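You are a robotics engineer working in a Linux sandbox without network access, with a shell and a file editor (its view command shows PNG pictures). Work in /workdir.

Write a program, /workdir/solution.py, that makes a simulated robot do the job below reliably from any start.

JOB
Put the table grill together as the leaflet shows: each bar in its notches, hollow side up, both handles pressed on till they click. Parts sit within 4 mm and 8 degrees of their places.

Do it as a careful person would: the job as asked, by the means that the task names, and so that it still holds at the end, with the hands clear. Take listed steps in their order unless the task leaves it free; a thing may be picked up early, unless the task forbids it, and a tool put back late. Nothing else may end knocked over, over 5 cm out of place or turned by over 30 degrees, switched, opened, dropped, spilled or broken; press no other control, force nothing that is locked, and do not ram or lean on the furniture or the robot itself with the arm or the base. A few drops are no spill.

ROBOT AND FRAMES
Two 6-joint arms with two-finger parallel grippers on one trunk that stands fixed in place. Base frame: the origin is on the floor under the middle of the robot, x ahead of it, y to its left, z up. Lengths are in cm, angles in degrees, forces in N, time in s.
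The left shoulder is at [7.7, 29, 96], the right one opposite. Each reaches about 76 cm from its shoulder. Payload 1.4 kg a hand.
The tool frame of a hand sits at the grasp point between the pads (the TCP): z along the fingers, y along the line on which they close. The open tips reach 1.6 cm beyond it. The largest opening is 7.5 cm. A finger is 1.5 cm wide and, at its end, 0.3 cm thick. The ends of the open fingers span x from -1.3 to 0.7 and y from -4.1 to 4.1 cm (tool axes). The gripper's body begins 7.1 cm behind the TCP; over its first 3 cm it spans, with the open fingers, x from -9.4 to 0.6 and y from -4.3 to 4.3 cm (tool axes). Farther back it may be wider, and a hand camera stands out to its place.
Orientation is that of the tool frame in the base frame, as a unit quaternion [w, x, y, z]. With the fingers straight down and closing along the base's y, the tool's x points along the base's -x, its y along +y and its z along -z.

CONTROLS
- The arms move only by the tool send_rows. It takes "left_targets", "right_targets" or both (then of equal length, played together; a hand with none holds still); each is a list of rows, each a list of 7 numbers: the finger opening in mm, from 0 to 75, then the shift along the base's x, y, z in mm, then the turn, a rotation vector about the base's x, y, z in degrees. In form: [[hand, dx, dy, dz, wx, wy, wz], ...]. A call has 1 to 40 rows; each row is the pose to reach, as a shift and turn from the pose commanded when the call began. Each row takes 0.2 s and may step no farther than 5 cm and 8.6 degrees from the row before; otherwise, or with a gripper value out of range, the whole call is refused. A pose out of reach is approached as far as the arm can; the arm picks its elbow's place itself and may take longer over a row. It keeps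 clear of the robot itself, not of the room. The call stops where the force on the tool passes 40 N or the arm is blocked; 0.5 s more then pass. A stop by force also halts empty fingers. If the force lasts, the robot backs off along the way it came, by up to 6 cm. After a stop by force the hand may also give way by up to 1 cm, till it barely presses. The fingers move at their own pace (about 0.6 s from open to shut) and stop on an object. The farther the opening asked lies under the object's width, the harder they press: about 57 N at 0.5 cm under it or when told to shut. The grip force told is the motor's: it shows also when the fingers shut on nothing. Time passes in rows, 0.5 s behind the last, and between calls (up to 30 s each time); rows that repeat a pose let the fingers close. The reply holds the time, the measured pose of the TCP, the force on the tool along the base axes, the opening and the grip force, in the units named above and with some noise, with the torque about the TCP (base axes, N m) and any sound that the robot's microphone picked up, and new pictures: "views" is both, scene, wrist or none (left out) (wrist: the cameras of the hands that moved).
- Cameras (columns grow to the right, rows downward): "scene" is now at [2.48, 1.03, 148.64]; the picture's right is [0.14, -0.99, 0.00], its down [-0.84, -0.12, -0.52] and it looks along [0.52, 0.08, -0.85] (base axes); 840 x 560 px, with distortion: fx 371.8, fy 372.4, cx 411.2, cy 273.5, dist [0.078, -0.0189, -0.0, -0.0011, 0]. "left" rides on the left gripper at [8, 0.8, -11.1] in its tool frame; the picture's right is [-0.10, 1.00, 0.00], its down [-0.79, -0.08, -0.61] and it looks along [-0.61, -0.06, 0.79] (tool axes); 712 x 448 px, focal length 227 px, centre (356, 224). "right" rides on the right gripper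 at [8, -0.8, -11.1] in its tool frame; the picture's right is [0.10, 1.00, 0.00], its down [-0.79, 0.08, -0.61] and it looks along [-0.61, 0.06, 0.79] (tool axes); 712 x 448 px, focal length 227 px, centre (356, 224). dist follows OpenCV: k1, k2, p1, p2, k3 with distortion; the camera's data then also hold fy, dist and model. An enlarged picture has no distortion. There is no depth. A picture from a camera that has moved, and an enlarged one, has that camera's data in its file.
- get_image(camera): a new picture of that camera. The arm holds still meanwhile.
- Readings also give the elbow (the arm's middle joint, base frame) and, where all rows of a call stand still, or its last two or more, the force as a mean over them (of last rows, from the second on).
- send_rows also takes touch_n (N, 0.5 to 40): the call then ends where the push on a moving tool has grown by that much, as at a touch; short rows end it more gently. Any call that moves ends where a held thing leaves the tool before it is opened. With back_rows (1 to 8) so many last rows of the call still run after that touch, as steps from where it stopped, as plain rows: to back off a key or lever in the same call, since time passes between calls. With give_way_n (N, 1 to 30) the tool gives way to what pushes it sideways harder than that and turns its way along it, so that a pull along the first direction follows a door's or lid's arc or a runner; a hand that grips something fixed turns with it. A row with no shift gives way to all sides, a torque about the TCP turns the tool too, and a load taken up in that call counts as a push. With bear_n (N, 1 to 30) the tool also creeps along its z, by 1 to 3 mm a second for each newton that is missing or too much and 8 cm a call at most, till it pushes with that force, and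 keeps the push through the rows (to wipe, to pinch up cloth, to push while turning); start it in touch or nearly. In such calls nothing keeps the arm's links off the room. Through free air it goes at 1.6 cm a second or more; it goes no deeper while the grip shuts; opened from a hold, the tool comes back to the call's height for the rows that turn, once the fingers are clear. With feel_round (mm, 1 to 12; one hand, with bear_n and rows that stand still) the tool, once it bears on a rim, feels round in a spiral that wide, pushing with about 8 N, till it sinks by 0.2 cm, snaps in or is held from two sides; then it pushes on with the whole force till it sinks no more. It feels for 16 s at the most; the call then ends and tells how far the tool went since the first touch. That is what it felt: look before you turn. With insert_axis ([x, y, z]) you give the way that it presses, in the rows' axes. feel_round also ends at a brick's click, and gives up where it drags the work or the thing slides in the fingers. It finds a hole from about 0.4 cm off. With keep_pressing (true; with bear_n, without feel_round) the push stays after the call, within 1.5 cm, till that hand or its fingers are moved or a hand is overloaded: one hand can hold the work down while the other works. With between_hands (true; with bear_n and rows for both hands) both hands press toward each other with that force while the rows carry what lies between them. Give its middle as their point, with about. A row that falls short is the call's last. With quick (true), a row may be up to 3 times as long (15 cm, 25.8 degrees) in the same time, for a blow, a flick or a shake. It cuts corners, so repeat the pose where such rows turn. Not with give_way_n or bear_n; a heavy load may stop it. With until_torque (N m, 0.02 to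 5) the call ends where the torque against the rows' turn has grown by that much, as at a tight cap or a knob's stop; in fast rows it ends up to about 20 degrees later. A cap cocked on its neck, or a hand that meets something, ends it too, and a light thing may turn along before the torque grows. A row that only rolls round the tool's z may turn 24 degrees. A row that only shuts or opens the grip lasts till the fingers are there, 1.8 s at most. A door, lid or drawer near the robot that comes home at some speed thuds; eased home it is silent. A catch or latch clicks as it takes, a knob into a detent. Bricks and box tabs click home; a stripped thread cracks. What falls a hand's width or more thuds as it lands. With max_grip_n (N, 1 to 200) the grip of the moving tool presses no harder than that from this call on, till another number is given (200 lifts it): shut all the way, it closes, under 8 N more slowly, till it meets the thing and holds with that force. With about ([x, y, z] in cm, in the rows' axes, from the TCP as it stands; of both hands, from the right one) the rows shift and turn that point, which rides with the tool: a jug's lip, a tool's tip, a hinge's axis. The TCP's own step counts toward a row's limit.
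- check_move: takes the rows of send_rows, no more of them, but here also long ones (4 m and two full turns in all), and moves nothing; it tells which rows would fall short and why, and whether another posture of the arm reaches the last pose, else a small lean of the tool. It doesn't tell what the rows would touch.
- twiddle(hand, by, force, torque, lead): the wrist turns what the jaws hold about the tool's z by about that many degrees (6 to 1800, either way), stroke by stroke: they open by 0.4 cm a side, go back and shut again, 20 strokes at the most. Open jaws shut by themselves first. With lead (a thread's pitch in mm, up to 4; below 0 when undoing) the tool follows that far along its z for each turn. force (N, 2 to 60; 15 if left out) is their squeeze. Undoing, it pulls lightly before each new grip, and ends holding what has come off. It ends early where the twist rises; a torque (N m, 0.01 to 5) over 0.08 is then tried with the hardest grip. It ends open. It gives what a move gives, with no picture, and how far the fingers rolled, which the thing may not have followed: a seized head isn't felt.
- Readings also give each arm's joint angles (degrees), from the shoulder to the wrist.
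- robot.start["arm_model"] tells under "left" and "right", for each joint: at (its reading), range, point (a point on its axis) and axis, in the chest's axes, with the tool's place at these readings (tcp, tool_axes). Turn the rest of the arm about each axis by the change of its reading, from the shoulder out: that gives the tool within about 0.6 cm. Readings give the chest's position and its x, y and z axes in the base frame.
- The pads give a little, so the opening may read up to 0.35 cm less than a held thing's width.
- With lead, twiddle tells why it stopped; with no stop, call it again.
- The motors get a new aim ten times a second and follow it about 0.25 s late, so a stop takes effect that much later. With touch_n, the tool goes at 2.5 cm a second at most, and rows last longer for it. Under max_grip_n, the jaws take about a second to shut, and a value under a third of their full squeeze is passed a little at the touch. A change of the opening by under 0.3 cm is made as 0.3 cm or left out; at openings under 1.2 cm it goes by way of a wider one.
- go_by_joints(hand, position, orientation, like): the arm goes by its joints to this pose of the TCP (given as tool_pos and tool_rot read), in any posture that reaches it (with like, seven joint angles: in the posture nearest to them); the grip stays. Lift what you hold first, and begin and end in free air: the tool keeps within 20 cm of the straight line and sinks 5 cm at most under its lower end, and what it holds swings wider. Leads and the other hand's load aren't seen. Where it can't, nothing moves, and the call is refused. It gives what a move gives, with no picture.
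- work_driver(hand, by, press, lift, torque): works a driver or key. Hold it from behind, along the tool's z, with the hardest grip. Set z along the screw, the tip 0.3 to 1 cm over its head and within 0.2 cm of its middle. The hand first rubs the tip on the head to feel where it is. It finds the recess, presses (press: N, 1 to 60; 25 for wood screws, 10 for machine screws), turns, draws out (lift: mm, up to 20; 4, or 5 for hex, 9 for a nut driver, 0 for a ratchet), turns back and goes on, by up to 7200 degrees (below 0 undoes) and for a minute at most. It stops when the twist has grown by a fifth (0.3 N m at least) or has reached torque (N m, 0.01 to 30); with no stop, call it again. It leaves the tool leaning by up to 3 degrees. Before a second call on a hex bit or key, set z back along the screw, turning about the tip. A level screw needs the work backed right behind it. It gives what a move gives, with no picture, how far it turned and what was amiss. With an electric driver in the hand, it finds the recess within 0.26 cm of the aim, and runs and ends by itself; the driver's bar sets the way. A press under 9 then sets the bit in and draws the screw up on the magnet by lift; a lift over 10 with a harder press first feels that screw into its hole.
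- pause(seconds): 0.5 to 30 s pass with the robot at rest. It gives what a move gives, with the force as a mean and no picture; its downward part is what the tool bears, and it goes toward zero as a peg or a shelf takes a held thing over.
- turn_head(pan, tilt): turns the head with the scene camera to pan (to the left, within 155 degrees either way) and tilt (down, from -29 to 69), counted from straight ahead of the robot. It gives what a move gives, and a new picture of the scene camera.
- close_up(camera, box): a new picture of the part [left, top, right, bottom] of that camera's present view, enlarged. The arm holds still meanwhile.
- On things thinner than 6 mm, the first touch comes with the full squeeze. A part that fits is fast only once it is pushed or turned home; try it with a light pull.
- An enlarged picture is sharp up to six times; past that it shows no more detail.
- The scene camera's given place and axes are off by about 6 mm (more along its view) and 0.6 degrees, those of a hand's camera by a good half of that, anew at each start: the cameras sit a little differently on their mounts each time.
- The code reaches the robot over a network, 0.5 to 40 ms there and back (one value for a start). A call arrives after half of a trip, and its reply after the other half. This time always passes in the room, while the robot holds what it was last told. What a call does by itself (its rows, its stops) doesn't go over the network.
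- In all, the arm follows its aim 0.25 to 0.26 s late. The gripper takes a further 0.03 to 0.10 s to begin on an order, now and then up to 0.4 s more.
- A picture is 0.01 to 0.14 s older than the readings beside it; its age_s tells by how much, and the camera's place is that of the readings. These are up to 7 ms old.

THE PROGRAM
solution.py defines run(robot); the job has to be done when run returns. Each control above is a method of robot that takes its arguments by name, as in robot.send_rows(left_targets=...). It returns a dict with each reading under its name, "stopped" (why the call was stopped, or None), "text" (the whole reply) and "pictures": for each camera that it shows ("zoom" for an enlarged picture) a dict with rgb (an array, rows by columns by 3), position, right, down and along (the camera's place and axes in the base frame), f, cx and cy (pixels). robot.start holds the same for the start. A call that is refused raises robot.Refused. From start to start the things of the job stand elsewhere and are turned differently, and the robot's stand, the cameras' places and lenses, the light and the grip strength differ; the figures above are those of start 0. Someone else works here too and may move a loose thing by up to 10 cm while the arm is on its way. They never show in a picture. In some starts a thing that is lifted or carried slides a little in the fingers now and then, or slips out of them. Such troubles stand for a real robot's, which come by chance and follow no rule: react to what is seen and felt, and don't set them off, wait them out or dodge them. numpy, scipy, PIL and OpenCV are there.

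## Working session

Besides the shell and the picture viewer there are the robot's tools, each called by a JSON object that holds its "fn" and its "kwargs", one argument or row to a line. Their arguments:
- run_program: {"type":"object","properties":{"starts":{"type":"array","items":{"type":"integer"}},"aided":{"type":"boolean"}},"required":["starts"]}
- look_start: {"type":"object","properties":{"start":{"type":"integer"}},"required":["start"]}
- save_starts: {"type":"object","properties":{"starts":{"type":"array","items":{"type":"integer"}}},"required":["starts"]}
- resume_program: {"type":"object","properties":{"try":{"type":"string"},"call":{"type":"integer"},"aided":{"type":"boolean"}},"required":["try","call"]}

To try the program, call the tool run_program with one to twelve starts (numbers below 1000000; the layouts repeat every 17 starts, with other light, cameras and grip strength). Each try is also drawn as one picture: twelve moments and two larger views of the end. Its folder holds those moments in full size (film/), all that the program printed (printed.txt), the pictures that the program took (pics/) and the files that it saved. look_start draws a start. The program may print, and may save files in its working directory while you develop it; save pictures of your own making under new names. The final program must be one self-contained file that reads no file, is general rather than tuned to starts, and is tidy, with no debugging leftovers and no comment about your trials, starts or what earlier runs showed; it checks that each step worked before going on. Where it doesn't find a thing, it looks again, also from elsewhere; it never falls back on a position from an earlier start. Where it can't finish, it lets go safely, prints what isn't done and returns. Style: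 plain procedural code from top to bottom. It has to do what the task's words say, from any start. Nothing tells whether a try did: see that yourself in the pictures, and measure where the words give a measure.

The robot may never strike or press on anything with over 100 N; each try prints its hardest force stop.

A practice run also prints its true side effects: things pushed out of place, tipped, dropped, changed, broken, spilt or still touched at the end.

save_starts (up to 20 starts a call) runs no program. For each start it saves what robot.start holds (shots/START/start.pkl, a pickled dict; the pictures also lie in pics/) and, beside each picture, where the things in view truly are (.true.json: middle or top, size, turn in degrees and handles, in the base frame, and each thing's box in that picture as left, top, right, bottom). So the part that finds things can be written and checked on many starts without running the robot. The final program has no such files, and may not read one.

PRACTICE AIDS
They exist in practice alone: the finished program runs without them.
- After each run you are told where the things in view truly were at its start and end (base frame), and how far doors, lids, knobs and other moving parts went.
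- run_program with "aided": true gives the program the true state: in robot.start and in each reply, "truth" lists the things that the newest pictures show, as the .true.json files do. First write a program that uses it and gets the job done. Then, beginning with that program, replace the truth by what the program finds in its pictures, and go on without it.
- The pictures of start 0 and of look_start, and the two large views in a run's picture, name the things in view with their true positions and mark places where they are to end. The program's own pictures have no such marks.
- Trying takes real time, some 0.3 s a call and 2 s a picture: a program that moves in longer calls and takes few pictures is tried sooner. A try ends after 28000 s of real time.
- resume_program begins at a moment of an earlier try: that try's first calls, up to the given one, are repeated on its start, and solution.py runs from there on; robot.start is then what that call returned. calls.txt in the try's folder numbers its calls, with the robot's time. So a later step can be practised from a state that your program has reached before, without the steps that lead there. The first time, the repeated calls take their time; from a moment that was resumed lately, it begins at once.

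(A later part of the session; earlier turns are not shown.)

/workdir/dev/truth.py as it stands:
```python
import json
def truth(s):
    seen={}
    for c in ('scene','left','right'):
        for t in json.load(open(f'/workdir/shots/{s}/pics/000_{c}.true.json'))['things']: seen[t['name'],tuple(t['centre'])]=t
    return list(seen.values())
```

```bash
cd /workdir; cat src/p2.py src/p3.py
```

```text
# ---------------------------------------------------------------- matching edge models to pictures

def make_view(picture):
    """The camera's data, the log picture and maps of edge strength for eight directions."""
    camera = pose(picture['position'])
    axes = np.column_stack([picture['right'], picture['down'], picture['along']])
    camera[:3, :3] = Rotation.from_matrix(axes).as_matrix()
    image = cv2.GaussianBlur(np.log(np.float32(picture['rgb']) + 20), (0, 0), .8)
    noise = 3 * np.median(norm(image[::3, 1:] - image[::3, :-1], axis=2))
    return {'pose': camera, 'image': image, 'noise': noise, 'f': picture['f'],
            'centre': np.array([picture['cx'], picture['cy']]) - .5,
            'size': np.array(image.shape[1::-1]), 'edges': {}}


def edge_maps(view, blur):
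    if not view['edges']:
        dx, dy = (cv2.Sobel(view['image'], -1, k, 1 - k) / 8 for k in (1, 0))
        xx, yy, xy = (dx * dx).sum(2), (dy * dy).sum(2), (dx * dy).sum(2)
        angle = np.arctan2(2 * xy, xx - yy)
        strength = (xx + yy) / (xx + yy + view['noise'] ** 2 + .03 ** 2)
        view['edges'][0] = [strength * np.exp(4 * np.cos(angle - np.float32(k * np.pi / 4)) - 4)
                            for k in range(8)]
    if blur not in view['edges']:
        view['edges'][blur] = np.sqrt([cv2.GaussianBlur(m, (0, 0), blur) for m in view['edges'][0]])
    return view['edges'][blur]


def project(view, points):
    local = apply(inv(view['pose']), points)
    return view['centre'] + view['f'] * local[..., :2] / np.maximum(local[..., 2:], .5)


def hidden(shape, place, eye, points):
    """Which points the shape at this place hides from the eye."""
    eye, points = apply(inv(place), eye), apply(inv(place), points)
    rays = points - eye
    nearest = np.clip(-(rays @ eye) / (rays * rays).sum(1), 0, 1)
    near = norm(eye + nearest[:, None] * rays, axis=1) < shape['radius']
    planes = shape['planes']
    slope = rays[near] @ planes[:, :3].T
    with np.errstate(all='ignore'):
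        crossing = -(planes[:, :3] @ eye + planes[:, 3] + .03) / slope
    enter = np.maximum.reduceat(np.where(slope < 0, crossing, -np.inf), shape['starts'], 1)
    leave = np.minimum.reduceat(np.where(slope > 0, crossing, np.inf), shape['starts'], 1)
    near[near] = (np.maximum(enter, 0) < np.minimum(leave, 1)).any(1)
    return near


def visible_edges(view, bodies, screens=(), outline_only=False):
    """Points and directions of the edges that the camera sees on bodies, given as (shape, pose)."""
    eye, found = view['pose'][:3, 3], []
    for shape, place in bodies:
        sight = apply(inv(place), eye) - shape['points']
        outline = ((sight * shape['normal']).sum(1) > 0) != ((sight * shape['normal2']).sum(1) > 0)
        keep = outline if outline_only else outline | ~shape['smooth']
        found.append(np.hstack([apply(place, shape['points'][keep]), shape['along'][keep] @ place[:3, :3].T]))
    edges = np.vstack(found)
    pixels = project(view, edges[:, :3])
    edges = edges[((pixels > 3) & (pixels < view['size'] - 4)).all(1)
                  & ((edges[:, :3] - eye) @ view['pose'][:3, 2] > 2)]
    for shape, place in [*screens, *bodies]:
        edges = edges[~hidden(shape, place, eye, edges[:, :3])]
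    return edges


def linearise(view, edges, frame):
    """Pixels and normals of edges given in a frame, and how the pixels follow a step of that frame."""
    points = apply(frame, edges[:, :3])
    pixels = project(view, points)
    tangent = project(view, points + .01 * edges[:, 3:] @ frame[:3, :3].T) - pixels
    normal = tangent[:, ::-1] * (1, -1) / (norm(tangent, axis=1)[:, None] + 1e-9)
    shift = np.stack([project(view, points + .01 * axis) - pixels for axis in np.eye(3)], 2) / .01
    spin = np.radians(np.cross((points - frame[:3, 3])[:, None], shift))
    return pixels, normal, np.concatenate([shift, spin], 2)


def edge_peaks(view, pixels, normal, reach):
    """Offsets and weights of the picture's edges along each normal."""
    offsets = np.arange(-reach - 1, reach + 1.01, .5)
    line = pixels[:, None] + offsets[:, None] * normal[:, None]
    profile = 0
    for side in (-1.5, 0, 1.5):
        at = np.float32(line + side * normal[:, None, ::-1] * (1, -1))
        profile += cv2.remap(view['image'], at, None, cv2.INTER_CUBIC, borderMode=cv2.BORDER_REPLICATE) / 3
    slope = norm(profile[:, 2:] - profile[:, :-2], axis=2)
    before, middle, after = slope[:, :-2], slope[:, 1:-1], slope[:, 2:]
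    peak = (middle > before) & (middle >= after) & (middle > view['noise'])
    offsets = offsets[2:-2] + .25 * (before - after) / np.minimum(before - 2 * middle + after, -1e-9)
    return np.where(peak, offsets, 0), np.where(peak, middle ** 2 / (middle ** 2 + .01), 0)


def search(view, edges, frame, spread):
    """A rough match by a narrowing random search; spread holds the likely error of each coordinate."""
    edges = edges[RANDOM.permutation(len(edges))[:250]]
    pixels, normal, slopes = linearise(view, edges, frame)
    direction = np.round(np.arctan2(normal[:, 1], normal[:, 0]) * 8 / np.pi).astype(int) % 8
    slopes = np.float32(slopes * spread).transpose(1, 2, 0)
    scale = np.sqrt((slopes ** 2).mean((0, 2)))
    tries = RANDOM.normal(size=(2500, 6)).astype(np.float32)
    for blur in (6, 6, 3, 3, 1.5, 1.5):
        u, v = (np.clip(pixels[:, k] + tries @ slopes[k] + .5, 0, view['size'][k] - 1).astype(int) for k in (0, 1))
        score = edge_maps(view, blur)[direction, v, u].mean(1) - .002 * (tries ** 2).sum(1)
        best = tries[np.argsort(-score)[:60]]
        jitter = RANDOM.normal(size=(900, 6)) * np.minimum(.7 * blur / (scale + 1e-9), .5)
        tries = np.float32(np.vstack([best, np.repeat(best, 15, 0) + jitter]))
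    return moved(frame, best[0] * spread)


def refine(view, edges, frame, prior, spread, widths):
    """Gauss-Newton match with soft choice among edges; gives the frame and the share that matched."""
    for width in widths:
        pixels, normal, slopes = linearise(view, edges, frame)
        slopes = (slopes * normal[:, :, None]).sum(1) * spread
        offsets, strengths = edge_peaks(view, pixels, normal, int(3 * width + 1))
        start, step = step_between(prior, frame) / spread, np.zeros(6)
        for _ in range(4):
            weights = strengths * np.exp(-.5 * ((offsets - (slopes @ step)[:, None]) / width) ** 2)
            total = weights.sum(1)
            wanted = (weights * offsets).sum(1) / (total + 1e-9)
            weighted = slopes.T * total / (total + .15)
            step = np.linalg.solve(weighted @ slopes + 2 * np.eye(6), weighted @ wanted - 2 * start)
        frame = moved(frame, step * spread)
    return frame, np.mean(total / (total + .15))


def fit(view, bodies, frame, spread, screens=(), rough=True, outline_only=False):
    """Moves the bodies as one, with the frame, to where the picture shows them.

    Gives the frame's new pose and the share of the edges that matched."""
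    spread, prior, score = np.array(spread, float) + 1e-4, frame, 0.0
    for stage in range(0 if rough else 1, 3):
        change = frame @ inv(prior)
        edges = visible_edges(view, [(shape, change @ place) for shape, place in bodies], screens, outline_only)
        if len(edges) < 20:
            return prior, 0.0
        edges = np.hstack([apply(inv(frame), edges[:, :3]), edges[:, 3:] @ frame[:3, :3]])
        if stage == 0:
            frame = search(view, edges, frame, spread)
        else:
            frame, score = refine(view, edges, frame, prior, spread, (2.5, 1.8) if stage == 1 else (1.2, .9, .8))
    return frame, score


def fit_part(view, kind, place, spread, screens=(), rough=True):
    return fit(view, [(SHAPES[kind], place)], place, spread, screens, rough)


# ---------------------------------------------------------------- the survey by the head camera

CELL = .25
GRID = np.stack(np.meshgrid(np.arange(22, 94, CELL), np.arange(-60, 66, CELL), indexing='ij'), 2)
ON_TABLE = (.6, .6, .06, .3, .3, 5)


def grid_at(height):
    return np.dstack([GRID, np.full(GRID.shape[:2], TABLE + height)])


def top_view(view, layer, height):
    """A layer of the picture as seen from above, true for things at this height over the table."""
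    pixels = np.float32(project(view, grid_at(height)))
    return cv2.remap(layer, pixels, None, cv2.INTER_LINEAR, borderMode=cv2.BORDER_REPLICATE)


def enlarged(robot, whole, corners):
    """An enlarged picture of the head camera that covers these points."""
    pixels = project(whole, corners)
    low, high = np.maximum(pixels.min(0), 0), np.minimum(pixels.max(0), whole['size'])
    return robot.close_up(camera='scene', box=[int(v) for v in (*low, *high)])['pictures']['zoom']


def stitched(tiles):
    """Joins enlarged pictures that were taken from one place."""
    f = max(tile['f'] for tile in tiles)
    corners = np.array([(np.array([u, v]) - (tile['cx'], tile['cy'])) * f / tile['f']
                        for tile in tiles for u, v in ((0, 0), tile['rgb'].shape[1::-1])])
    centre, size = -corners.min(0), np.ptp(corners, axis=0).astype(int)
    total, weights = 0, 1e-6
    for tile in tiles:
        scale = f / tile['f']
        shift = centre - .5 - scale * (np.array([tile['cx'], tile['cy']]) - .5)
        ramp = np.minimum(np.arange(tile['rgb'].shape[1]), np.arange(tile['rgb'].shape[1])[::-1]) + 1.
        layers = np.float32(np.dstack([tile['rgb'], np.ones(tile['rgb'].shape[:2])]) * ramp[:, None])
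        layers = cv2.warpAffine(layers, np.column_stack([scale * np.eye(2), shift]), tuple(size), flags=cv2.INTER_CUBIC)
        total, weights = total + layers[..., :3], weights + np.maximum(layers[..., 3:], 0)
    return dict(tiles[0], rgb=np.clip(total / weights, 0, 255), f=f, cx=centre[0], cy=centre[1])


def colour_layers(view):
    """How much each pixel looks like steel, copper or black paint, judged against the table's wood."""
    image = view['image']
    warmth, light = image[..., 0] - image[..., 2], image[..., 1]
    warmth, light = (layer - np.median(top_view(view, layer, 0)[40:170, 110:390]) for layer in (warmth, light))
    steel, copper = np.clip(-warmth / .15 - .3, 0, 1), np.clip(warmth / .15 - .6, 0, 1)
    black = steel * np.clip(-light / .3 - .7, 0, 1)
    odd = np.maximum(steel, copper) > .8
    wood = cv2.erode(np.uint8(top_view(view, np.float32(~odd & (light > -.3)), 0) > .5), np.ones((5, 5), np.uint8))
    labels, stats = cv2.connectedComponentsWithStats(wood)[1:3]
    large = (wood > 0) & (stats[labels, cv2.CC_STAT_AREA] > stats[1:, cv2.CC_STAT_AREA].max() / 10)
    return {'grill': black, 'pan': steel, 'grate': steel, 'gutter': steel, 'bar': steel,
            'cup': copper, 'handle': copper, 'odd': odd, 'dim': light < -.12,
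            'table': silhouette(wood.shape[::-1], [np.argwhere(large)[:, ::-1]])}


def silhouette(size, outlines):
    mask = np.zeros(size[::-1], np.uint8)
    for pixels in outlines:
        cv2.fillConvexPoly(mask, cv2.convexHull(np.int32(pixels * 8)), 1, shift=3)
    return mask


def covered(view, kind, place):
    return silhouette(view['size'], [project(view, apply(place, solid)) for solid in SHAPES[kind]['solids']])


def contrast_mask(mask, width):
    """Weights that take the mean inside the mask less the mean of a band around it."""
    band = cv2.dilate(mask, np.ones((2 * width + 1,) * 2, np.uint8)) - mask
    return np.float32(mask / max(mask.sum(), 1) - band / max(band.sum(), 1))


def guesses(view, kind, layers):
    """Poses on the table where the colours suit this kind of part, best first."""
    height, eye = (6 if kind == 'grill' else 1.3), view['pose'][:3, 3]
    top = top_view(view, layers[kind], height)
    half = int((SHAPES[kind]['radius'] + 3) / CELL)
    yaws = {'grill': range(-40, 41, 5), 'cup': [0], 'handle': range(0, 180, 20)}.get(kind, range(0, 180, 4))
    scores = []
    for yaw in yaws:
        rays = [apply(resting(kind, 55, 0, yaw), solid) - eye for solid in SHAPES[kind]['solids']]
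        shadows = [eye + ray * (TABLE + height - eye[2]) / ray[:, 2:] - (55, 0, 0) for ray in rays]
        mask = silhouette((2 * half + 1,) * 2, [shadow[:, 1::-1] / CELL + half for shadow in shadows])
        scores.append(cv2.filter2D(top, -1, contrast_mask(mask, 4)))
    best, which = np.max(scores, 0) * layers['table'] * (GRID[..., 0] < 88), np.argmax(scores, 0)
    found = []
    while best.max() > .25 and len(found) < COUNTS[kind] + (4 if kind in ('bar', 'gutter') else 2):
        cell = np.unravel_index(best.argmax(), best.shape)
        found.append(resting(kind, *GRID[cell], yaws[which[cell]]))
        outline = (apply(found[-1], np.vstack(SHAPES[kind]['solids']))[:, :2] - GRID[0, 0]) / CELL
        best[cv2.dilate(silhouette(best.shape[::-1], [outline[:, ::-1]]), np.ones((7, 7), np.uint8)) > 0] = 0
    return found


def obstacle_points(view, layers, things):
    """Points on whatever else stands on the table: columns that are unlike bare wood from foot to top."""
    known = sum(covered(view, thing['kind'], thing['pose']) for thing in things)
    unknown = cv2.dilate(known, np.ones((7, 7), np.uint8)) == 0
    tops = cv2.morphologyEx(np.float32(layers['odd'] & unknown), cv2.MORPH_OPEN, np.ones((7, 7), np.uint8))
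    sides = np.float32((layers['odd'] | layers['dim']) & unknown)
    standing, heights = layers['table'] > 0, np.zeros(GRID.shape[:2])
    for height in np.arange(0, 8.1, .5):
        standing &= top_view(view, sides, height) > .5
        heights[standing & (top_view(view, tops, height) > .5)] = height
    heights, cells = cv2.dilate(heights, np.ones((3, 3), np.uint8))[::3, ::3], GRID[::3, ::3]
    return np.vstack([np.column_stack([cells[heights > drop], TABLE + heights[heights > drop] - drop])
                      for drop in np.arange(0, 8, 1.5)])


def head_view(robot, world, pan):
    """One large picture of the table, with the camera's pose trued up on the grill, and its colours."""
    world['head'] = make_view(robot.turn_head(pan=pan, tilt=55)['pictures']['scene'])
    view = make_view(stitched([enlarged(robot, world['head'], box((24, 95), ys, (TABLE,)))
                               for ys in ((0, 66), (-60, 8))]))
    layers = colour_layers(view)
    fits = [fit_part(view, 'grill', guess, (1, 1, 1.2, .8, .8, 3)) for guess in guesses(view, 'grill', layers)]
    seen, score = max(fits, key=lambda item: item[1], default=(None, 0))
    if score < .5:
        raise Trouble('the grill is not to be seen')
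    grill = resting('grill', *seen[:2, 3], yaw_of(seen))
    view['pose'] = grill @ inv(seen) @ view['pose']
    return view, colour_layers(view), grill


def overlap(kind, place, other):
    """Whether a part at this place would share its room with another thing."""
    points = apply(inv(other['pose']) @ place, SHAPES[kind]['points'])
    corners = np.vstack(SHAPES[other['kind']]['solids'])
    return ((points > corners.min(0) - .2) & (points < corners.max(0) + .2)).all(1).mean() > .3


def find_on_table(view, layers, things):
    """Adds the parts that are still missing from things, as far as they lie on the table."""
    screens = [(SHAPES[thing['kind']], thing['pose']) for thing in things]
    candidates = []
    for kind in missing(things):
        for guess in guesses(view, kind, layers):
            turns = (0, 180) if kind == 'handle' else (0,)
            place, score = max((fit_part(view, kind, moved(guess, (0, 0, 0, 0, 0, turn)), ON_TABLE, screens)
                                for turn in turns), key=lambda item: item[1])
            colour = (contrast_mask(covered(view, kind, place), 6) * layers[kind]).sum()
            if score > .52 and score + colour > 1.13:
                candidates.append((score + colour, kind, place))
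    for _, kind, place in sorted(candidates, key=lambda item: -item[0]):
        if kind in missing(things) and not any(overlap(kind, place, other) for other in things[1:]):
            things.append({'kind': kind, 'pose': place, 'slot': None})


def missing(things):
    return [kind for kind, count in COUNTS.items() if sum(thing['kind'] == kind for thing in things) < count]
```

```bash
cd /workdir; cat src/p4.py src/p5.py
```

```text
# ---------------------------------------------------------------- the arms

UPPER, FORE, WRIST, HAND, OFFSET, BEND = 26.4, 25.22, 7.38, 16.65, 4.4, 13.76
LOW = np.array([-148, -88, 2, -88, 2, -118.])
HIGH = np.array([173, 118, 175, 88, 178, 118.])
PARKED = np.array([-65, 10, 85, 70, 90, 0.])
FRICTION = np.array([.42, 1.55, 1.12, 1.05, .65, .6])  # how far each joint trails its command
SCATTER = np.array([.08, .13, .22, .2, .12, .12])  # how much that differs from move to move
TOLERANCE = np.array([.05, .05, .1, .6, .6, .6])
MISREADING = np.array([.7, 1.2, 1.2, 2, 2, 2.5, .8, .8, .6])  # likely error of each joint and of the arm's place


def tool(place, yaw, tilt, lean=0):
    """Fingers down and closing across the yaw, then tilted forward about their closing line."""
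    return flat(*place, yaw) @ pose(turn=(lean, 0, 0)) @ pose(turn=(0, 180 - tilt, 0))


def forward(side, joints):
    pitch = joints[1] + joints[2] + joints[3]
    links = np.radians([joints[1], joints[1] + joints[2] - BEND, pitch])
    lengths = (UPPER, FORE, WRIST)
    return (flat(6, 30 * side, 96, -side * joints[0])
            @ pose((2 + np.sin(links) @ lengths, 0, np.cos(links) @ lengths), (0, pitch, 0))
            @ pose(turn=(side * (90 - joints[4]), 0, 0)) @ pose(turn=(0, 0, -side * joints[5]))
            @ pose((OFFSET, 0, HAND)))


def inverse(side, poses):
    """Joint angles for an array of tool poses, and the reach that is to spare."""
    x, y, z, place = np.moveaxis(poses[..., :3, :], -1, 0)
    wrist = place - HAND * z - OFFSET * x - (6, 30 * side, 96)
    bearing = np.arctan2(wrist[..., 1], wrist[..., 0])
    ahead = np.stack([np.cos(bearing), np.sin(bearing), 0 * bearing], -1)
    pitch = np.arctan2((z * ahead).sum(-1), z[..., 2]) % (2 * np.pi)
    out = (wrist * ahead).sum(-1) - 2 - WRIST * np.sin(pitch)
    up = wrist[..., 2] - WRIST * np.cos(pitch)
    elbow = np.arccos(np.clip((out ** 2 + up ** 2 - UPPER ** 2 - FORE ** 2) / (2 * UPPER * FORE), -1, .985))
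    shoulder = np.arctan2(out, up) - np.arctan2(FORE * np.sin(elbow), UPPER + FORE * np.cos(elbow))
    axis = np.cos(pitch)[..., None] * ahead - np.sin(pitch)[..., None] * (0, 0, 1)
    joints = [-side * bearing, shoulder, elbow, pitch - shoulder - elbow,
              side * np.arcsin(np.clip(np.cross(ahead, z)[..., 2], -1, 1)),
              side * np.arctan2((axis * y).sum(-1), (axis * x).sum(-1))]
    return np.degrees(np.stack(joints, -1)) + (0, 0, BEND, -BEND, 90, 0), UPPER + FORE - np.hypot(out, up)


def true_pose(arm, joints=None):
    """Where the tool really is at these motor angles, as far as the hand camera has shown."""
    joints = arm['joints'] if joints is None else joints
    return moved(forward(arm['side'], joints + arm['error'][:6]), arm['error'][6:])


def joints_for(arm, poses):
    poses = np.array(poses)
    poses[..., :3, 3] -= arm['error'][6:]
    joints, spare = inverse(arm['side'], poses)
    return joints - arm['error'][:6], spare


def jacobian(arm, joints):
    here = true_pose(arm, joints)
    return np.column_stack([step_between(here, true_pose(arm, joints + .01 * unit)) / .01 for unit in np.eye(6)])


def new_arm(name, side):
    return {'name': name, 'side': side, 'error': np.zeros(9), 'doubt': np.diag(MISREADING ** 2),
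            'sag': np.array([-.04, -.2, -.15, 0, 0, 0]), 'friction': FRICTION.copy(),
            'joints': PARKED, 'opening': 7.5, 'held': None}


def take_readings(arm, reply):
    name = arm['name']
    joints = np.delete(reply[name + '_joint angles'], 2)
    miss = reply[name + '_tool_pos'] - forward(arm['side'], joints)[:3, 3]
    arm['joints'] = joints + np.linalg.pinv(jacobian(arm, joints)[:3], .05) @ miss
    arm['gap'] = reply[name + '_opening']


def send(robot, arm, commands, **options):
    """Sends joint commands as rows, split up where a step would be too long."""
    rows, previous = [forward(arm['side'], arm['command'])], arm['command']
    for command in commands:
        step = step_between(rows[-1], forward(arm['side'], command))
        count = int(max(norm(step[:3]) / 4.3, norm(step[3:]) / 7.5)) + 1
        rows += [forward(arm['side'], joints) for joints in np.linspace(previous, command, count + 1)[1:]]
        previous = command
    for first in range(0, len(rows) - 1, 20):
        targets = [[10. * arm['opening'], *(step_between(rows[first], row) * (10, 10, 10, 1, 1, 1)).tolist()]
                   for row in rows[first + 1:first + 21]]
        reply = robot.send_rows(views='none', **{arm['name'] + '_targets': targets}, **options)
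        take_readings(arm, reply)
        if reply['stopped']:
            arm['command'] = arm['joints']
            raise Trouble('the %s arm stopped: %s' % (arm['name'], reply['stopped']))
    arm['command'] = previous
    return reply


def drive(robot, arm, path, free=True):
    """Follows motor angles, leading each joint by its friction; free moves teach how far to lead."""
    path = np.clip([arm['joints'], *path], LOW, HIGH)
    commands, heading = [], np.zeros(6)
    for index, joints in enumerate(path):
        change = path[min(index + 2, len(path) - 1)] - joints
        heading = np.where(abs(change) > .01, np.sign(change), heading)
        commands.append(np.where(heading == 0, arm['command'], joints + arm['sag'] + heading * arm['friction']))
    send(robot, arm, commands)
    if free:
        short = np.clip(path[-1] - arm['joints'], -1.5, 1.5) * abs(heading)
        arm['sag'] += .5 * short
        arm['friction'] = np.clip(arm['friction'] + .2 * short * heading, .5 * FRICTION, 1.5 * FRICTION)


def eased(count):
    return (1 - np.cos(np.pi * np.arange(1, count + 1) / count)) / 2


def travel(robot, arm, *waypoints, pace=2.6):
    """Straight lines through the waypoints, at about pace cm a row."""
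    ends = []
    for place in (true_pose(arm), *waypoints):
        yaw, lean, pitch = Rotation.from_matrix(place[:3, :3]).as_euler('ZXY', degrees=True)
        bearing = np.degrees(np.arctan2(place[1, 3] - 30 * arm['side'], place[0, 3] - 6))
        ends.append(np.r_[place[:3, 3], bearing + (yaw - bearing + 180) % 360 - 180, 180 - pitch % 360, lean])
    poses = []
    for start, end in zip(ends, ends[1:]):
        count = int(max(norm((end - start)[:3]), norm((end - start)[3:]) / 2) / pace) + 2
        poses += [tool(row[:3], *row[3:]) for row in start + eased(count)[:, None] * (end - start)]
    drive(robot, arm, joints_for(arm, poses)[0])


def fine_step(arm, goal):
    """Motor angles for a nearby goal. Only joints that gain more than their scatter costs take part."""
    slopes = jacobian(arm, arm['joints']) / TOLERANCE[:, None]
    miss = step_between(true_pose(arm), goal) / TOLERANCE
    sizes, choices = norm(slopes, axis=0), []
    for used in map(np.array, itertools.product((0, 1), repeat=6)):
        gain = np.linalg.solve((slopes * used).T @ (slopes * used) + np.diag((.04 * sizes) ** 2), (slopes * used).T)
        cost = miss @ (miss - slopes @ gain @ miss) + (used * (SCATTER * sizes) ** 2).sum()
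        choices.append((cost, gain))
    cost, gain = min(choices, key=lambda item: item[0])
    joints = arm['joints'] + gain @ miss
    joints += gain @ (step_between(true_pose(arm, joints), goal) / TOLERANCE)
    return joints, miss @ miss - cost


def glide(robot, arm, goal, pace=1.0, free=True):
    """One short move."""
    count = int(norm(goal[:3, 3] - true_pose(arm)[:3, 3]) / pace) + 2
    drive(robot, arm, arm['joints'] + eased(count)[:, None] * (fine_step(arm, goal)[0] - arm['joints']), free)


def settle(robot, arm, goal, rounds=4):
    """Corrects until the readings put the tool at the goal."""
    for _ in range(rounds):
        if fine_step(arm, goal)[1] < 2:
            break
        glide(robot, arm, goal)


def set_fingers(robot, arm, opening):
    arm['opening'] = opening
    return send(robot, arm, [arm['command']] * 3)


def go_to_park(robot, arm):
    """Moves by joints to the parking place, which also fixes the commanded pose anew."""
    place = forward(arm['side'], PARKED)
    x, y, z, w = Rotation.from_matrix(place[:3, :3]).as_quat().tolist()
    take_readings(arm, robot.go_by_joints(hand=arm['name'], position=place[:3, 3].tolist(), orientation=[w, x, y, z]))
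    arm['command'] = PARKED


@functools.lru_cache
def hand_shape(opening):
    """Fingers, body and camera in the tool frame, with a margin round all but the fingers."""
    camera = apply(pose((8.05, 0, -11.06), (0, -37.7, 0)), box((-1.6, 1.6), (-2.5, 2.5), (-3.4, -.2)))
    return make_shape(finger_shapes(opening) + [box((-9.7, .9), (-4.6, 4.6), (-20, -6.8)), camera,
                                                box((0, 8), (-2, 2), (-15.5, -12.5))], 5)


def hand_view(robot, arm):
    """A picture of the hand camera, and the parts of the hand that screen it."""
    view, place = make_view(robot.get_image(camera=arm['name'])['pictures'][arm['name']]), true_pose(arm)
    view['pose'] = place @ arm['mount']
    return view, [(hand_shape(round(arm['gap'], 1)), place)]


def locate(arm, view, screens, things):
    """Matches the known things to a hand picture, and so learns how the arm misreads its pose."""
    slopes = np.hstack([jacobian(arm, arm['joints']), np.eye(6)[:, :3]])
    doubt = arm['doubt'] + np.diag((.25 * MISREADING) ** 2)
    spread = np.sqrt(np.diag(slopes @ doubt @ slopes.T))
    camera = view['pose']
    frame, score = fit(view, [(SHAPES[thing['kind']], thing['pose']) for thing in things], camera, spread, screens)
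    if score < .45:
        raise Trouble('the %s hand camera does not show what it should' % arm['name'])
    view['pose'] = camera @ inv(frame) @ camera
    gain = doubt @ slopes.T @ inv(slopes @ doubt @ slopes.T + np.diag((.02 * TOLERANCE) ** 2))
    for _ in range(3):
        arm['error'] = arm['error'] + gain @ step_between(true_pose(arm), view['pose'] @ inv(arm['mount']))
    arm['doubt'] = doubt - gain @ slopes @ doubt
    return [(shape, view['pose'] @ inv(camera) @ place) for shape, place in screens]


def calibrate(robot, world, arm):
    """Finds the hand camera's place from the outline of the fingers, and the arm's from the table."""
    arm['opening'] = 7.5
    grill = world['things'][0]['pose']
    travel(robot, arm, tool((44, grill[1, 3] / 2 + 12 * arm['side'], TABLE + 22), -10 * arm['side'], 15), pace=3.2)
    reply = robot.get_image(camera=arm['name'])
    view, place = make_view(reply['pictures'][arm['name']]), forward(arm['side'], arm['joints'])
    fingers = make_shape(finger_shapes(arm['gap']), .15)
    body = make_shape([box((-9.4, 1), (-8, 8), (-10, -4.5))], 5)
    frame, score = fit(view, [(fingers, place)], view['pose'], (.3, .3, .3, .2, .2, .2), [(body, place)],
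                       outline_only=True)
    arm['mount'] = inv(place) @ view['pose'] @ (inv(frame) @ view['pose'] if score > .5 else np.eye(4))
    view['pose'] = true_pose(arm) @ arm['mount']
    locate(arm, view, [(hand_shape(7.5), true_pose(arm))], world['things'])


# ---------------------------------------------------------------- choosing hands, grasps and stopovers

# Where the parts belong, in the grill's frame and in the leaflet's order.
SLOTS = ([('pan', flat(0, 0, 4.0)), ('grate', flat(0, 0, 6.25)), ('cup', flat(-10.3, 0, 3.0)),
          ('gutter', flat(-9.36, 0, 7.12))] + [('bar', flat(0, y, 9.08)) for y in NOTCHES]
         + [('handle', flat(0, y, 9.7)) for y in (-14.33, 14.33)])

# Where a part waits on its way in, from its slot.
HOVERS = {'pan': [(-.3, 0, 7.9), (0, 0, 2.8)], 'grate': [(0, 0, 5.8), (0, 0, 4.8)],
          'cup': [(-1.6, 0, 2.4), (0, 0, 1.2)], 'gutter': [(-1.6, 0, 2.4), (0, 0, 1.3)],
          'bar': [(0, 0, 3.2), (0, 0, 1.9)], 'handle': [(0, 0, 3.6), (0, 0, 2.4)]}


def grasp(kind, place, yaw, tilt, opening, width, cost=0.0):
    """A grasp, given for the part as it rests on the table, and kept in the part's frame."""
    return {'pose': inv(resting(kind, 0, 0, 0)) @ tool(np.add(place, (0, 0, TABLE)), yaw, tilt),
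            'opening': opening, 'width': width, 'release': 2.6 if kind == 'bar' else opening,
            'cost': cost + .004 * max(tilt - 36, 0) ** 2}


GRASPS = {
    'pan': [grasp('pan', (-.4, 0, 2.1), 0, tilt, 7, 5) for tilt in range(30, 50, 2)],
    'grate': ([grasp('grate', (-.4, 0, 2.2), 0, tilt, 7, 4.76) for tilt in range(30, 52, 3)]
              + [grasp('grate', (0, -1, 2.2), 90, tilt, 3, .82) for tilt in range(30, 52, 3)]),
    'cup': [grasp('cup', (-.3, 0, 2.7), 0, tilt, 5.6, 3.94) for tilt in range(10, 50, 6)],
    'gutter': [grasp('gutter', (-1.14, y, 2.1), 90, tilt, 1.5, 0, .08 * abs(y))
               for y in (-4, -2, 0, 2, 4) for tilt in range(-30, 40, 10)]
              + [grasp('gutter', (-1.14, y, 2.1), -90, tilt, 1.5, 0, .08 * abs(y))
                 for y in (-4, -2, 0, 2, 4) for tilt in range(-30, 40, 10)],
    'bar': [grasp('bar', (-x, 0, 2.45), 0, tilt, 3.1, 2, .03 * x * x)
            for x in (.4, 2, 3.5, 5) for tilt in (10, 20, 30, 38, 44, 50)],
    'handle': [grasp('handle', (-.3, 0, 2.05), yaw, tilt, 4.4, 2.8) for yaw in (0, 180) for tilt in range(-30, 31, 5)],
}


def twins(kind, place):
    """The turns about its own axis that leave a part at this place looking the same."""
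    step = 180 if kind not in ('cup', 'handle') else 10 if abs(place[2, 2]) > .7 else 360
    return np.array([flat(0, 0, 0, yaw) for yaw in range(0, 360, step)])


def solid_points(world, without=()):
    return np.vstack([world['obstacles']] + [apply(thing['pose'], SHAPES[thing['kind']]['points'])
                                             for thing in world['things'] if not any(thing is t for t in without)])


def gap_to(shape, place, points):
    """The distance from the shape at this place to the nearest of the points, up to 2 cm."""
    local, corners = apply(inv(place), points), np.vstack(shape['solids'])
    near = ((local > corners.min(0) - 2) & (local < corners.max(0) + 2)).all(1)
    return depth(shape, local[near]).min(initial=2)


def barrier(margin, least, scale):
    return np.where(margin > least, (scale / np.maximum(margin, least)) ** 2, np.inf)


def reach_cost(arm, poses, rise):
    """Grows as tool poses, or the poses this much higher, come near the limits of the arm."""
    raised = poses.copy()
    raised[..., 2, 3] += rise
    joints, spare = joints_for(arm, np.array([poses, raised]))
    margin = np.minimum(joints - LOW, np.minimum(HIGH, (75, *HIGH[1:])) - joints).min((0, -1))
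    return barrier(spare.min(0), .3, 1.5) + barrier(margin, 3, 7)


def room_cost(place, opening, points):
    """Grows as the hand, on its way down to this pose, comes near the table or the points."""
    hand = hand_shape(opening)
    points = points[norm(points - place[:3, 3], axis=1) < 25]
    over_table = apply(place, np.vstack(hand['solids'][4:]))[:, 2].min() - TABLE
    return barrier(min(over_table, gap_to(hand, place, np.vstack([points - (0, 0, up) for up in (0, 2.5, 5)]))), .12, .4)


def grasp_costs(arm, kind, place, rise, points=None, fingers='opening'):
    """For each grasp of a part at this place: the cost, and the best of the tool poses that give it."""
    poses = place @ twins(kind, place)[:, None] @ np.array([option['pose'] for option in GRASPS[kind]])
    costs = np.where(poses[..., 2, 2] < -.1, reach_cost(arm, poses, rise), np.inf)
    if points is not None:
        for twin, index in np.argwhere(np.isfinite(costs)):
            costs[twin, index] += room_cost(poses[twin, index], GRASPS[kind][index][fingers], points)
    best, each = costs.argmin(0), np.arange(costs.shape[1])
    return costs[best, each] + [option['cost'] / 2 for option in GRASPS[kind]], poses[best, each]


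def rests_on_rim(kind, place):
    """Whether a pan or grate at this place in the grill's frame lies firmly on the rim."""
    points = SHAPES['grill']['points']
    points = apply(inv(place), points[points[:, 2] > RIM - .01])[:, :2]
    points = points[(abs(points) < SHAPES[kind]['points'][:, :2].max(0) - .9).all(1)]
    return len(points) > 5 and ConvexHull(points, qhull_options='QJ').equations[:, 2].max() < -1.6


@functools.lru_cache
def rim_spots(kind):
    spots = [flat(x, y, RIM, yaw) for x in range(-6, 1, 2) for y in range(-10, 11, 2) for yaw in range(-80, 91, 10)]
    return [spot for spot in spots if rests_on_rim(kind, spot)]


def stopovers(world, thing):
    """Places where a part could be laid down for a while."""
    kind, grill = thing['kind'], world['things'][0]['pose']
    if kind in ('pan', 'grate'):
        return [grill @ spot for spot in rim_spots(kind)]
    yaws = {'cup': [0], 'handle': range(0, 360, 30)}.get(kind, range(0, 180, 20))
    return [resting(kind, x, y, yaw) for x in range(28, 62, 3) for y in range(-36, 45, 3) for yaw in yaws]


def is_free(world, kind, spot, points):
    """Whether a part can lie at this stopover: on the rim, or well on the table and clear of all else."""
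    if spot[2, 3] > TABLE + 5:
        return True
    cells = np.int32((apply(spot, SHAPES[kind]['points'])[:, :2] - GRID[0, 0]) / CELL)
    if (cells < 0).any() or not world['table'][tuple(cells.T)].all():
        return False
    return gap_to(SHAPES[kind], spot, np.column_stack([points[:, :2], np.full(len(points), TABLE + 1)])) > 1.5


def plan_move(world, thing, goal, keep_clear=np.zeros((0, 3))):
    """The next leg for a part: straight to the goal, or to a stopover from where the goal is easier.

    With no goal, to any stopover. Gives the cost of the whole way, the arm, the grasp, and
    the tool's poses for taking and for leaving the part; the last item tells a stopover."""
    kind, arms, points = thing['kind'], world['arms'], solid_points(world, [thing])
    rise = HOVERS[kind][0][2]
    take, take_poses = map(np.array, zip(*[grasp_costs(arm, kind, thing['pose'], 4, points) for arm in arms]))

    def leg(cost, leave, leave_poses, stopover):
        a, g = np.unravel_index((take + leave).argmin(), take.shape)
        return {'cost': take[a, g] + leave[a, g] + cost, 'arm': arms[a], 'grasp': GRASPS[kind][g],
                'take': take_poses[a, g], 'leave': leave_poses[a, g], 'stopover': stopover}

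    def onward(costs):
        return 0 if goal is None else (costs + seat).min() + 2

    best = {'cost': np.inf}
    if goal is not None:
        seat, seat_poses = map(np.array, zip(*[grasp_costs(arm, kind, goal, rise, points, 'release') for arm in arms]))
        best = leg(0, seat, seat_poses, False)
    if best['cost'] < 3 or not np.isfinite(take.min()):
        return best
    spots = stopovers(world, thing)
    rough = [np.array([grasp_costs(arm, kind, spot, 3)[0] for arm in arms]) for spot in spots]
    bounds = [(take + costs).min() + onward(costs) for costs in rough]
    tried = 0
    for index in np.argsort(bounds):
        if bounds[index] >= best['cost'] or tried == 25:
            break
        if is_free(world, kind, spots[index], np.vstack([points, keep_clear])):
            tried += 1
            costs, poses = map(np.array, zip(*[grasp_costs(arm, kind, spots[index], 3, points) for arm in arms]))
            best = min(best, leg(onward(costs), costs, poses, True), key=lambda item: item['cost'])
    return best
```

View /workdir/start0/pics/000_scene.png

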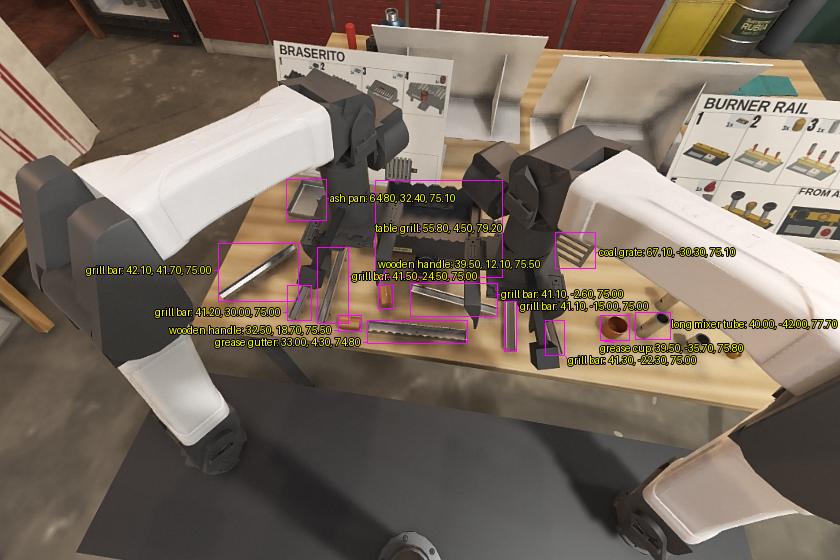

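```bash
cd /workdir; ls dev runs pics; cat dev/t1.py dev/t2.py dev/t4.py dev/plot.py; ls runs/004_start0 runs/006_start0; cat runs/006_start0/calls.txt | head
```

```text
dev:
a4.py
ba0.py
base0.py
e1.py
e2.py
e3.py
e4.py
f2.py
f3.py
f4.py
fit1.py
g1.py
g2.py
g3.py
kin.py
m1.py
m2.py
plot.py
pm.py
st.pkl
st0.pkl
t1.py
t2.py
t3.py
t4.py
truth.py
worlds.pkl

pics:
m1.png
m2.png
m3.png
o1.png
o2.png

runs:
002_start1
003_start0
004_start0
005_start0
006_start0
006_start1
006_start2
006_start3
006_start4
006_start5
006_start6
006_start7
006_start8
007_start10
007_start11
007_start12
007_start13
007_start14
007_start15
007_start16
007_start9
008_start0
008_start1
008_start3
import sys,glob,json,time,pickle
for f in('p1','p2','p3'): exec(open(f'/workdir/src/{f}.py').read())
from truth import truth
from plot import *
def load(f):
    c=json.load(open(f+'.json')); c['rgb']=cv2.imread(f+'.png')[:,:,::-1].copy(); return c
def tiles(s):
    d=glob.glob(f'/workdir/runs/00[67]_start{s}')[0]
    return [load(d+'/pics/%03d_zoom'%i) for i in(4,5)]
NAME={'table grill':'grill','ash pan':'pan','coal grate':'grate','grease cup':'cup','grease gutter':'gutter','grill bar':'bar','wooden handle':'handle'}
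def overlay(v,items,sc=1):
    im=np.clip(np.exp(v['image'])-20,0,255);im=(255*(im/255)**.7).astype(np.uint8)[:,:,::-1];im=cv2.resize(im,None,fx=sc,fy=sc,interpolation=cv2.INTER_CUBIC)
    for e,col in items:
        for u,w in project(v,e[:,:3]): cv2.circle(im,(int(round(((u+.5)*sc-.5)*8)),int(round(((w+.5)*sc-.5)*8))),6,col,-1,cv2.LINE_AA,3)
    return im
if __name__=='__main__':
  for s in map(int,sys.argv[1:]):
    t0=time.time();v=make_view(stitched(tiles(s)));L=colour_layers(v);T=truth(s);items=[]
    g=guesses(v,'grill',L['grill'])[0];G,sc=fit_part(v,'grill',g,[1,1,1.2,.8,.8,3])
    lev=flat(G[0,3],G[1,3],TABLE,yaw_of(G));v['pose']=lev@inv(G)@v['pose'];print(s,'grill',round(sc,2),np.round(step_between(lev,G),2),round(time.time()-t0,1));G=lev
    tg=[t for t in T if t['name']=='table grill'][0];W=flat(*tg['centre'][:2],TABLE,tg['yaw']+90)@flat(2.45,0,0)@inv(G)
    for k in list(COUNTS)[1:]:
        out=[];t0=time.time()
        for g in guesses(v,k,L[k]):
            P,sc=fit_part(v,k,g,ON_TABLE*.6,[(SHAPES['grill'],G)]);c=(contrast_mask(covered(v,k,P),6)*L[k]).sum()
            d,n=min((norm((W@P)[:2,3]-t['centre'][:2]),NAME[t['name']]) for t in T if t['name'] in NAME)
            out.append('%s %.1f:%.2f/%.2f'%('*' if n==k and d<1 else n[:3],d,sc,c))
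            if n==k and d<1: items.append((visible_edges(v,[(SHAPES[k],P)]),(0,255,0)))
        print(' ',k,' | '.join(out),round(time.time()-t0,1))
    cv2.imwrite('/workdir/pics/o1.png',overlay(v,items+[(visible_edges(v,[(SHAPES['grill'],G)]),(0,0,255))]))
exec(open('/workdir/dev/t1.py').read().split("if __name__")[0])
class Fake:
    def __init__(s,n): s.t=tiles(n);s.i=0;s.n=n
    def turn_head(s,**k): return {'pictures':{'scene':load(glob.glob(f'/workdir/runs/00[67]_start{s.n}')[0]+'/pics/003_scene')}}
    def close_up(s,**k): s.i+=1;return {'pictures':{'zoom':s.t[(s.i-1)%2]}}
ims=[];ALL={}
for s in map(int,sys.argv[1:]):
    t0=time.time();v,L,G=head_view(Fake(s),{},0);T=truth(s);th=[dict(kind='grill',pose=G,slot=None)];find_on_table(v,L,th)
    tg=[t for t in T if t['name']=='table grill'][0];W=flat(*tg['centre'][:2],TABLE,tg['yaw']+90)@flat(2.45,0,0)@inv(G)
    err=[min(norm((W@t['pose'])[:2,3]-u['centre'][:2]) for u in T if NAME.get(u['name'])==t['kind']) for t in th[1:]]
    O=obstacle_points(v,L,th);ALL[s]=(th,O,L['table'])
    print(s,len(th),missing(th),round(max(err),2),[(t["kind"],t["pose"][:2,3].round(),round(yaw_of(t["pose"]))) for t,e in zip(th[1:],err) if e>1],len(O),round(time.time()-t0,1))
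    im=np.clip(np.exp(top_view(v,v['image'],0))-20,0,255).astype(np.uint8)[:,:,::-1].copy();im[L['table']==0]//=2
    for x,y,z in O[np.argsort(O[:,2])]: cv2.circle(im,(int((y+60)/CELL),int((x-22)/CELL)),1,(255,int(255-(z-74)*10),0) if z<79 else (0,0,255),-1)
    ims.append(cv2.resize(im[::-1,::-1],None,fx=.75,fy=.75,interpolation=cv2.INTER_AREA))
grid(ims,4,'o1');pickle.dump(ALL,open('/workdir/dev/worlds.pkl','wb'))
exec(open('/workdir/dev/t1.py').read().split("if __name__")[0])
for f in('p4','p5'):exec(open(f'/workdir/src/{f}.py').read())
ALL=pickle.load(open('worlds.pkl','rb'))
def desc(T):
    y,l,p=Rotation.from_matrix(T[:3,:3]).as_euler('ZXY',degrees=True);return '%d/%d'%(round(y),round(180-p%360))
def mk(s):
    th,O,tb=ALL[s];return dict(things=[dict(t) for t in th],obstacles=O,table=tb,arms=[new_arm('left',1),new_arm('right',-1)])
if __name__=='__main__':
  for s in map(int,sys.argv[1:]):
    w=mk(s);G=w['things'][0]['pose'];out=[];t0=time.time()
    for kind in list(COUNTS)[1:]:
        ts=sorted([t for t in w['things'] if t['kind']==kind],key=lambda t:t['pose'][1,3]);sl=[p for k,p in SLOTS if k==kind]
        for t,p in zip(ts,sl):
            txt=kind[:2]+':'
            for n in range(3):
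                L=plan_move(w,t,G@p)
                if not np.isfinite(L['cost']): txt+='FAIL';break
                txt+='%s%.1f'%(L['arm']['name'][0].upper(),L['cost'])+('(%s>%s)'%(desc(L['take']),desc(L['leave'])) if kind in('pan','grate') else '');t['pose']=L['leave']@inv(L['grasp']['pose'])
                if not L['stopover']:break
            t['pose']=G@p;out.append(txt)
    print(s,G[:2,3].round(),*out,round(time.time()-t0),'s',flush=True)
import cv2,numpy as np
COL=[(0,0,220),(0,150,0),(220,0,0),(0,140,255),(180,0,180),(150,150,0),(0,0,0),(120,120,120)]
def plot(series,W=520,H=300,title=''):
    im=np.full((H,W,3),255,np.uint8);X=np.concatenate([np.asarray(x,float) for x,y in series]);Y=np.concatenate([np.asarray(y,float) for x,y in series])
    f=lambda x,y:(int(40+(x-X.min())/(np.ptp(X)+1e-9)*(W-50)),int(H-20-(y-Y.min())/(np.ptp(Y)+1e-9)*(H-40)))
    st=10**np.floor(np.log10(np.ptp(Y)+1e-9));st=st/2 if np.ptp(Y)/st<4 else st
    for v in np.arange(np.ceil(Y.min()/st)*st,Y.max(),st): cv2.line(im,f(X.min(),v),f(X.max(),v),(215,215,215));cv2.putText(im,'%.3g'%(round(v,6)),(0,f(0,v)[1]),0,.4,(0,0,0))
    for i,(x,y) in enumerate(series): cv2.polylines(im,[np.array([f(a,b) for a,b in zip(x,y)])],False,COL[i%8],1,cv2.LINE_AA)
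    cv2.putText(im,title,(50,14),0,.5,(0,0,0));return im
def grid(ims,cols,name):
    H=max(i.shape[0] for i in ims);W=max(i.shape[1] for i in ims);ims=[cv2.copyMakeBorder(i,0,H-i.shape[0],0,W-i.shape[1],0) for i in ims]
    ims+=[ims[0]*0]*(-len(ims)%cols);cv2.imwrite(f'/workdir/pics/{name}.png',np.vstack([np.hstack(ims[i:i+cols]) for i in range(0,len(ims),cols)]))
runs/004_start0:
calls.txt
film
film.png
log.pkl
pics
printed.txt
solution.py

runs/006_start0:
calls.txt
film
film.png
pics
printed.txt
solution.py
1 1.9 s go_by_joints
2 3.8 s go_by_joints
3 4.9 s turn_head
4 5.0 s close_up
5 5.0 s close_up
```

```bash
cd /workdir; ls runs/006_start0/pics runs/005_start0/pics | head -60; cat dev/truth.py; cat dev/base0.py; cat dev/e4.py; cd dev; python t1.py 2
```

```text
runs/005_start0/pics:
000_left.json
000_left.png
000_right.json
000_right.png
000_scene.json
000_scene.png
004_scene.json
004_scene.png
005_zoom.json
005_zoom.png
006_scene.json
006_scene.png
007_zoom.json
007_zoom.png
009_zoom.json
009_zoom.png
012_zoom.json
012_zoom.png
016_zoom.json
016_zoom.png
018_zoom.json
018_zoom.png
021_left.json
021_left.png
022_left.json
022_left.png
024_zoom.json
024_zoom.png
025_zoom.json
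025_zoom.png
026_zoom.json
026_zoom.png
027_left.json
027_left.png
028_left.json
028_left.png
029_zoom.json
029_zoom.png
030_zoom.json
030_zoom.png
031_zoom.json
031_zoom.png
032_zoom.json
032_zoom.png
033_left.json
033_left.png
035_left.json
035_left.png
036_zoom.json
036_zoom.png
037_zoom.json
037_zoom.png
041_right.json
041_right.png
042_right.json
042_right.png
044_zoom.json
044_zoom.png
045_zoom.json
import json
def truth(s):
    seen={}
    for c in ('scene','left','right'):
        for t in json.load(open(f'/workdir/shots/{s}/pics/000_{c}.true.json'))['things']: seen[t['name'],tuple(t['centre'])]=t
    return list(seen.values())
import numpy as np, pickle, time
from scipy.spatial.transform import Rotation as Rot
SIDE={'left':1,'right':-1}
L1,L2,L3,L4,OFF,BEND=26.4,25.22,7.38,16.65,4.4,13.76
LO=np.array([-148,-88,2,-88,2,-118.]);HI=np.array([173,118,175,88,178,118.])
def rot(v): return Rot.from_rotvec(np.radians(v)).as_matrix()
def rotvec(R): return np.degrees(Rot.from_matrix(R).as_rotvec())
def ik(hand,p,R):
    side=SIDE[hand]
    w=p-L4*R[:,2]-OFF*R[:,0]-np.array([6,30*side,96])
    az=np.arctan2(w[1],w[0]); e=np.array([np.cos(az),np.sin(az),0]); n=np.array([-e[1],e[0],0])
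    z=R[:,2]; pitch=np.arctan2(z@e,z[2])%(2*np.pi)
    r=w@e-2-L3*np.sin(pitch); h=w[2]-L3*np.cos(pitch)
    d=np.hypot(r,h); c=(d*d-L1*L1-L2*L2)/(2*L1*L2)
    el=np.arccos(np.clip(c,-1,1)); sh=np.arctan2(r,h)-np.arctan2(L2*np.sin(el),L1+L2*np.cos(el))
    q2=np.degrees(sh); q3=np.degrees(el)+BEND; q4=np.degrees(pitch)-q2-q3
    q5=np.degrees(np.arcsin(z@n))
    a5=np.cos(pitch)*e-np.sin(pitch)*np.array([0,0,1.])
    q6=np.degrees(np.arctan2(np.cross(a5,R[:,0])@z,a5@R[:,0]))
    return np.array([-side*np.degrees(az),q2,q3,q4,90+side*q5,-side*q6]),L1+L2-d
def fk(hand,q):
    side=SIDE[hand]; az=np.radians(-side*q[0]); e=np.array([np.cos(az),np.sin(az),0]); n=np.array([-e[1],e[0],0]); up=np.array([0,0,1.])
    d=lambda a: np.sin(np.radians(a))*e+np.cos(np.radians(a))*up
    pitch=q[1]+q[2]+q[3]
    w=np.array([6,30*side,96])+2*e+L1*d(q[1])+L2*d(q[1]+q[2]-BEND)+L3*d(pitch)
    q5=np.radians(side*(q[4]-90)); z=np.cos(q5)*d(pitch)+np.sin(q5)*n
    x=rot(z*-side*q[5])@d(pitch+90)
    return w+L4*z+OFF*x,np.column_stack([x,np.cross(z,x),z])
DOWN=np.diag([-1.,1,-1])
def tool(yaw=0,tilt=0,roll=0): return rot([0,0,yaw])@rot([0,-tilt,0])@DOWN@rot([0,0,roll])
def ok(hand,p,R):
    q,s=ik(hand,np.array(p,float),R); return s>0.2 and (q>LO+1).all() and (q<HI-1).all()
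def reading(r,hand):
    w,x,y,z=r[hand+'_tool_rot']; return np.array(r[hand+'_tool_pos'],float),Rot.from_quat([x,y,z,w]).as_matrix()
S={}; LOG=[]
def init(robot):
    S['robot']=robot; S['cmd']={h:reading(robot.start,h) for h in SIDE}; S['open']={h:75 for h in SIDE}; S['last']=robot.start
def go(views='none',joint=True,hold=2,**t):
    kw={k:t.pop(k) for k in list(t) if k not in SIDE}
    paths={}
    for n in range(2,200):
        good=True
        for h,tg in t.items():
            p1,R1=np.array(tg[0],float),tg[1]; p0,R0=S['cmd'][h]
            if joint:
                q0,q1=ik(h,p0,R0)[0],ik(h,p1,R1)[0]
                P=[fk(h,q0+(q1-q0)*i/n) for i in range(n+1)]
            else: P=[(p0+(p1-p0)*i/n,rot(rotvec(R1@R0.T)*i/n)@R0) for i in range(n+1)]
            paths[h]=P[1:]+[P[-1]]*hold
            good&=all(np.linalg.norm(a[0]-b[0])<3.5 and np.linalg.norm(rotvec(a[1]@b[1].T))<7 for a,b in zip(P,P[1:]))
        if good: break
    for h,tg in t.items():
        if len(tg)>2: S['open'][h]=tg[2]
    for i in range(0,n+hold,20):
        a={}
        for h in t:
            p0,R0=S['cmd'][h]; seg=paths[h][i:i+20]
            a[h+'_targets']=[[float(S['open'][h]),*map(float,(p-p0)*10),*map(float,rotvec(R@R0.T))] for p,R in seg]; S['cmd'][h]=seg[-1]
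        r=S['robot'].send_rows(views=views if i+20>=n+hold else 'none',**a,**kw); S['last']=r
        if r['stopped']: print('STOP',r['text']); break
    LOG.append(dict(r=r,cmd=dict(S['cmd'])))
    for h in t:
        p,R=reading(r,h); print(h,np.round(S['cmd'][h][0],1),'err',np.round(p-S['cmd'][h][0],2),np.round(rotvec(R@S['cmd'][h][1].T),1),'F',r[h+'_ft_force'],r[h+'_opening'],r[h+'_grasp_force'])
    return r
def zoom(cam,box):
    r=S['robot'].close_up(camera=cam,box=[int(b) for b in box]); LOG.append(dict(r=r,cam=cam,box=box)); return r
def proj(c,P):
    d=np.atleast_2d(P)-c['position']; z=d@c['along']; return np.column_stack([c['cx']+c['f']*(d@c['right'])/z,c['cy']+c['f']*(d@c['down'])/z])
def zoom_at(cam,c,P,half):
    u,v=proj(c,np.array(P,float))[0]; H,W=c['rgb'].shape[:2]; hv=half*H/W
    u=np.clip(u,half,W-half); v=np.clip(v,hv,H-hv)
    return zoom(cam,[u-half,v-hv,u+half,v+hv])
def save():
    for e in LOG:
        for p in e['r'].get('pictures',{}).values(): p.pop('rgb',None)
    pickle.dump(LOG,open('log.pkl','wb'))
def run(robot):
    out=[];cmd={}
    q0={h:ik(h,np.array([60,SIDE[h]*20,94.]),tool(0,45))[0] for h in SIDE}
    for h in SIDE:
        p,R=fk(h,q0[h]); x,y,z,w=Rot.from_matrix(R).as_quat()
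        r=robot.go_by_joints(hand=h,position=p.tolist(),orientation=[w,x,y,z]); cmd[h]=q0[h].copy()
    def mv(d,n,tag,hold=0):
        a={}
        for h in SIDE:
            p0,R0=fk(h,cmd[h]); q1=q0[h]+d
            P=[fk(h,cmd[h]+(q1-cmd[h])*min(1,(i+1)/n)) for i in range(n+hold)]; cmd[h]=q1
            a[h+'_targets']=[[40.,*map(float,(p-p0)*10),*map(float,rotvec(R@R0.T))] for p,R in P]
        r=robot.send_rows(views='none',**a); r.pop('pictures',None)
        out.append((tag,dict(cmd),r))
    s=np.array([1,-1,1,-1,1,1.])
    mv(-4*s,5,'a'); 
    for k in np.arange(-4,1,.2): mv(k*s,1,'up')
    for k in np.arange(1,-4,-.2): mv(k*s,1,'dn')
    for n in(3,8):
        for k in(0,3,4,5,2,1,0,-3): mv(k*s,n,'n%d'%n)
    mv(-3*s,3,'wait');mv(-3*s,10,'wait')
    for k in(5,10,15,20,25,30,33,36,39): 
        e=q0['left'][2]-BEND; k=min(k,e)
        mv(np.array([0,k/2-3,-k,k/2,0,0]),4,'str')
    pickle.dump((q0,out),open('log.pkl','wb'))Traceback (most recent call last):
  File "/workdir/dev/t1.py", line 19, in <module>
    g=guesses(v,'grill',L['grill'])[0];G,sc=fit_part(v,'grill',g,[1,1,1.2,.8,.8,3])
      ~~~~~~~^^^^^^^^^^^^^^^^^^^^^^
  File "<string>", line 78, in guesses
IndexError: only integers, slices (`:`), ellipsis (`...`), numpy.newaxis (`None`) and integer or boolean arrays are valid indices
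```

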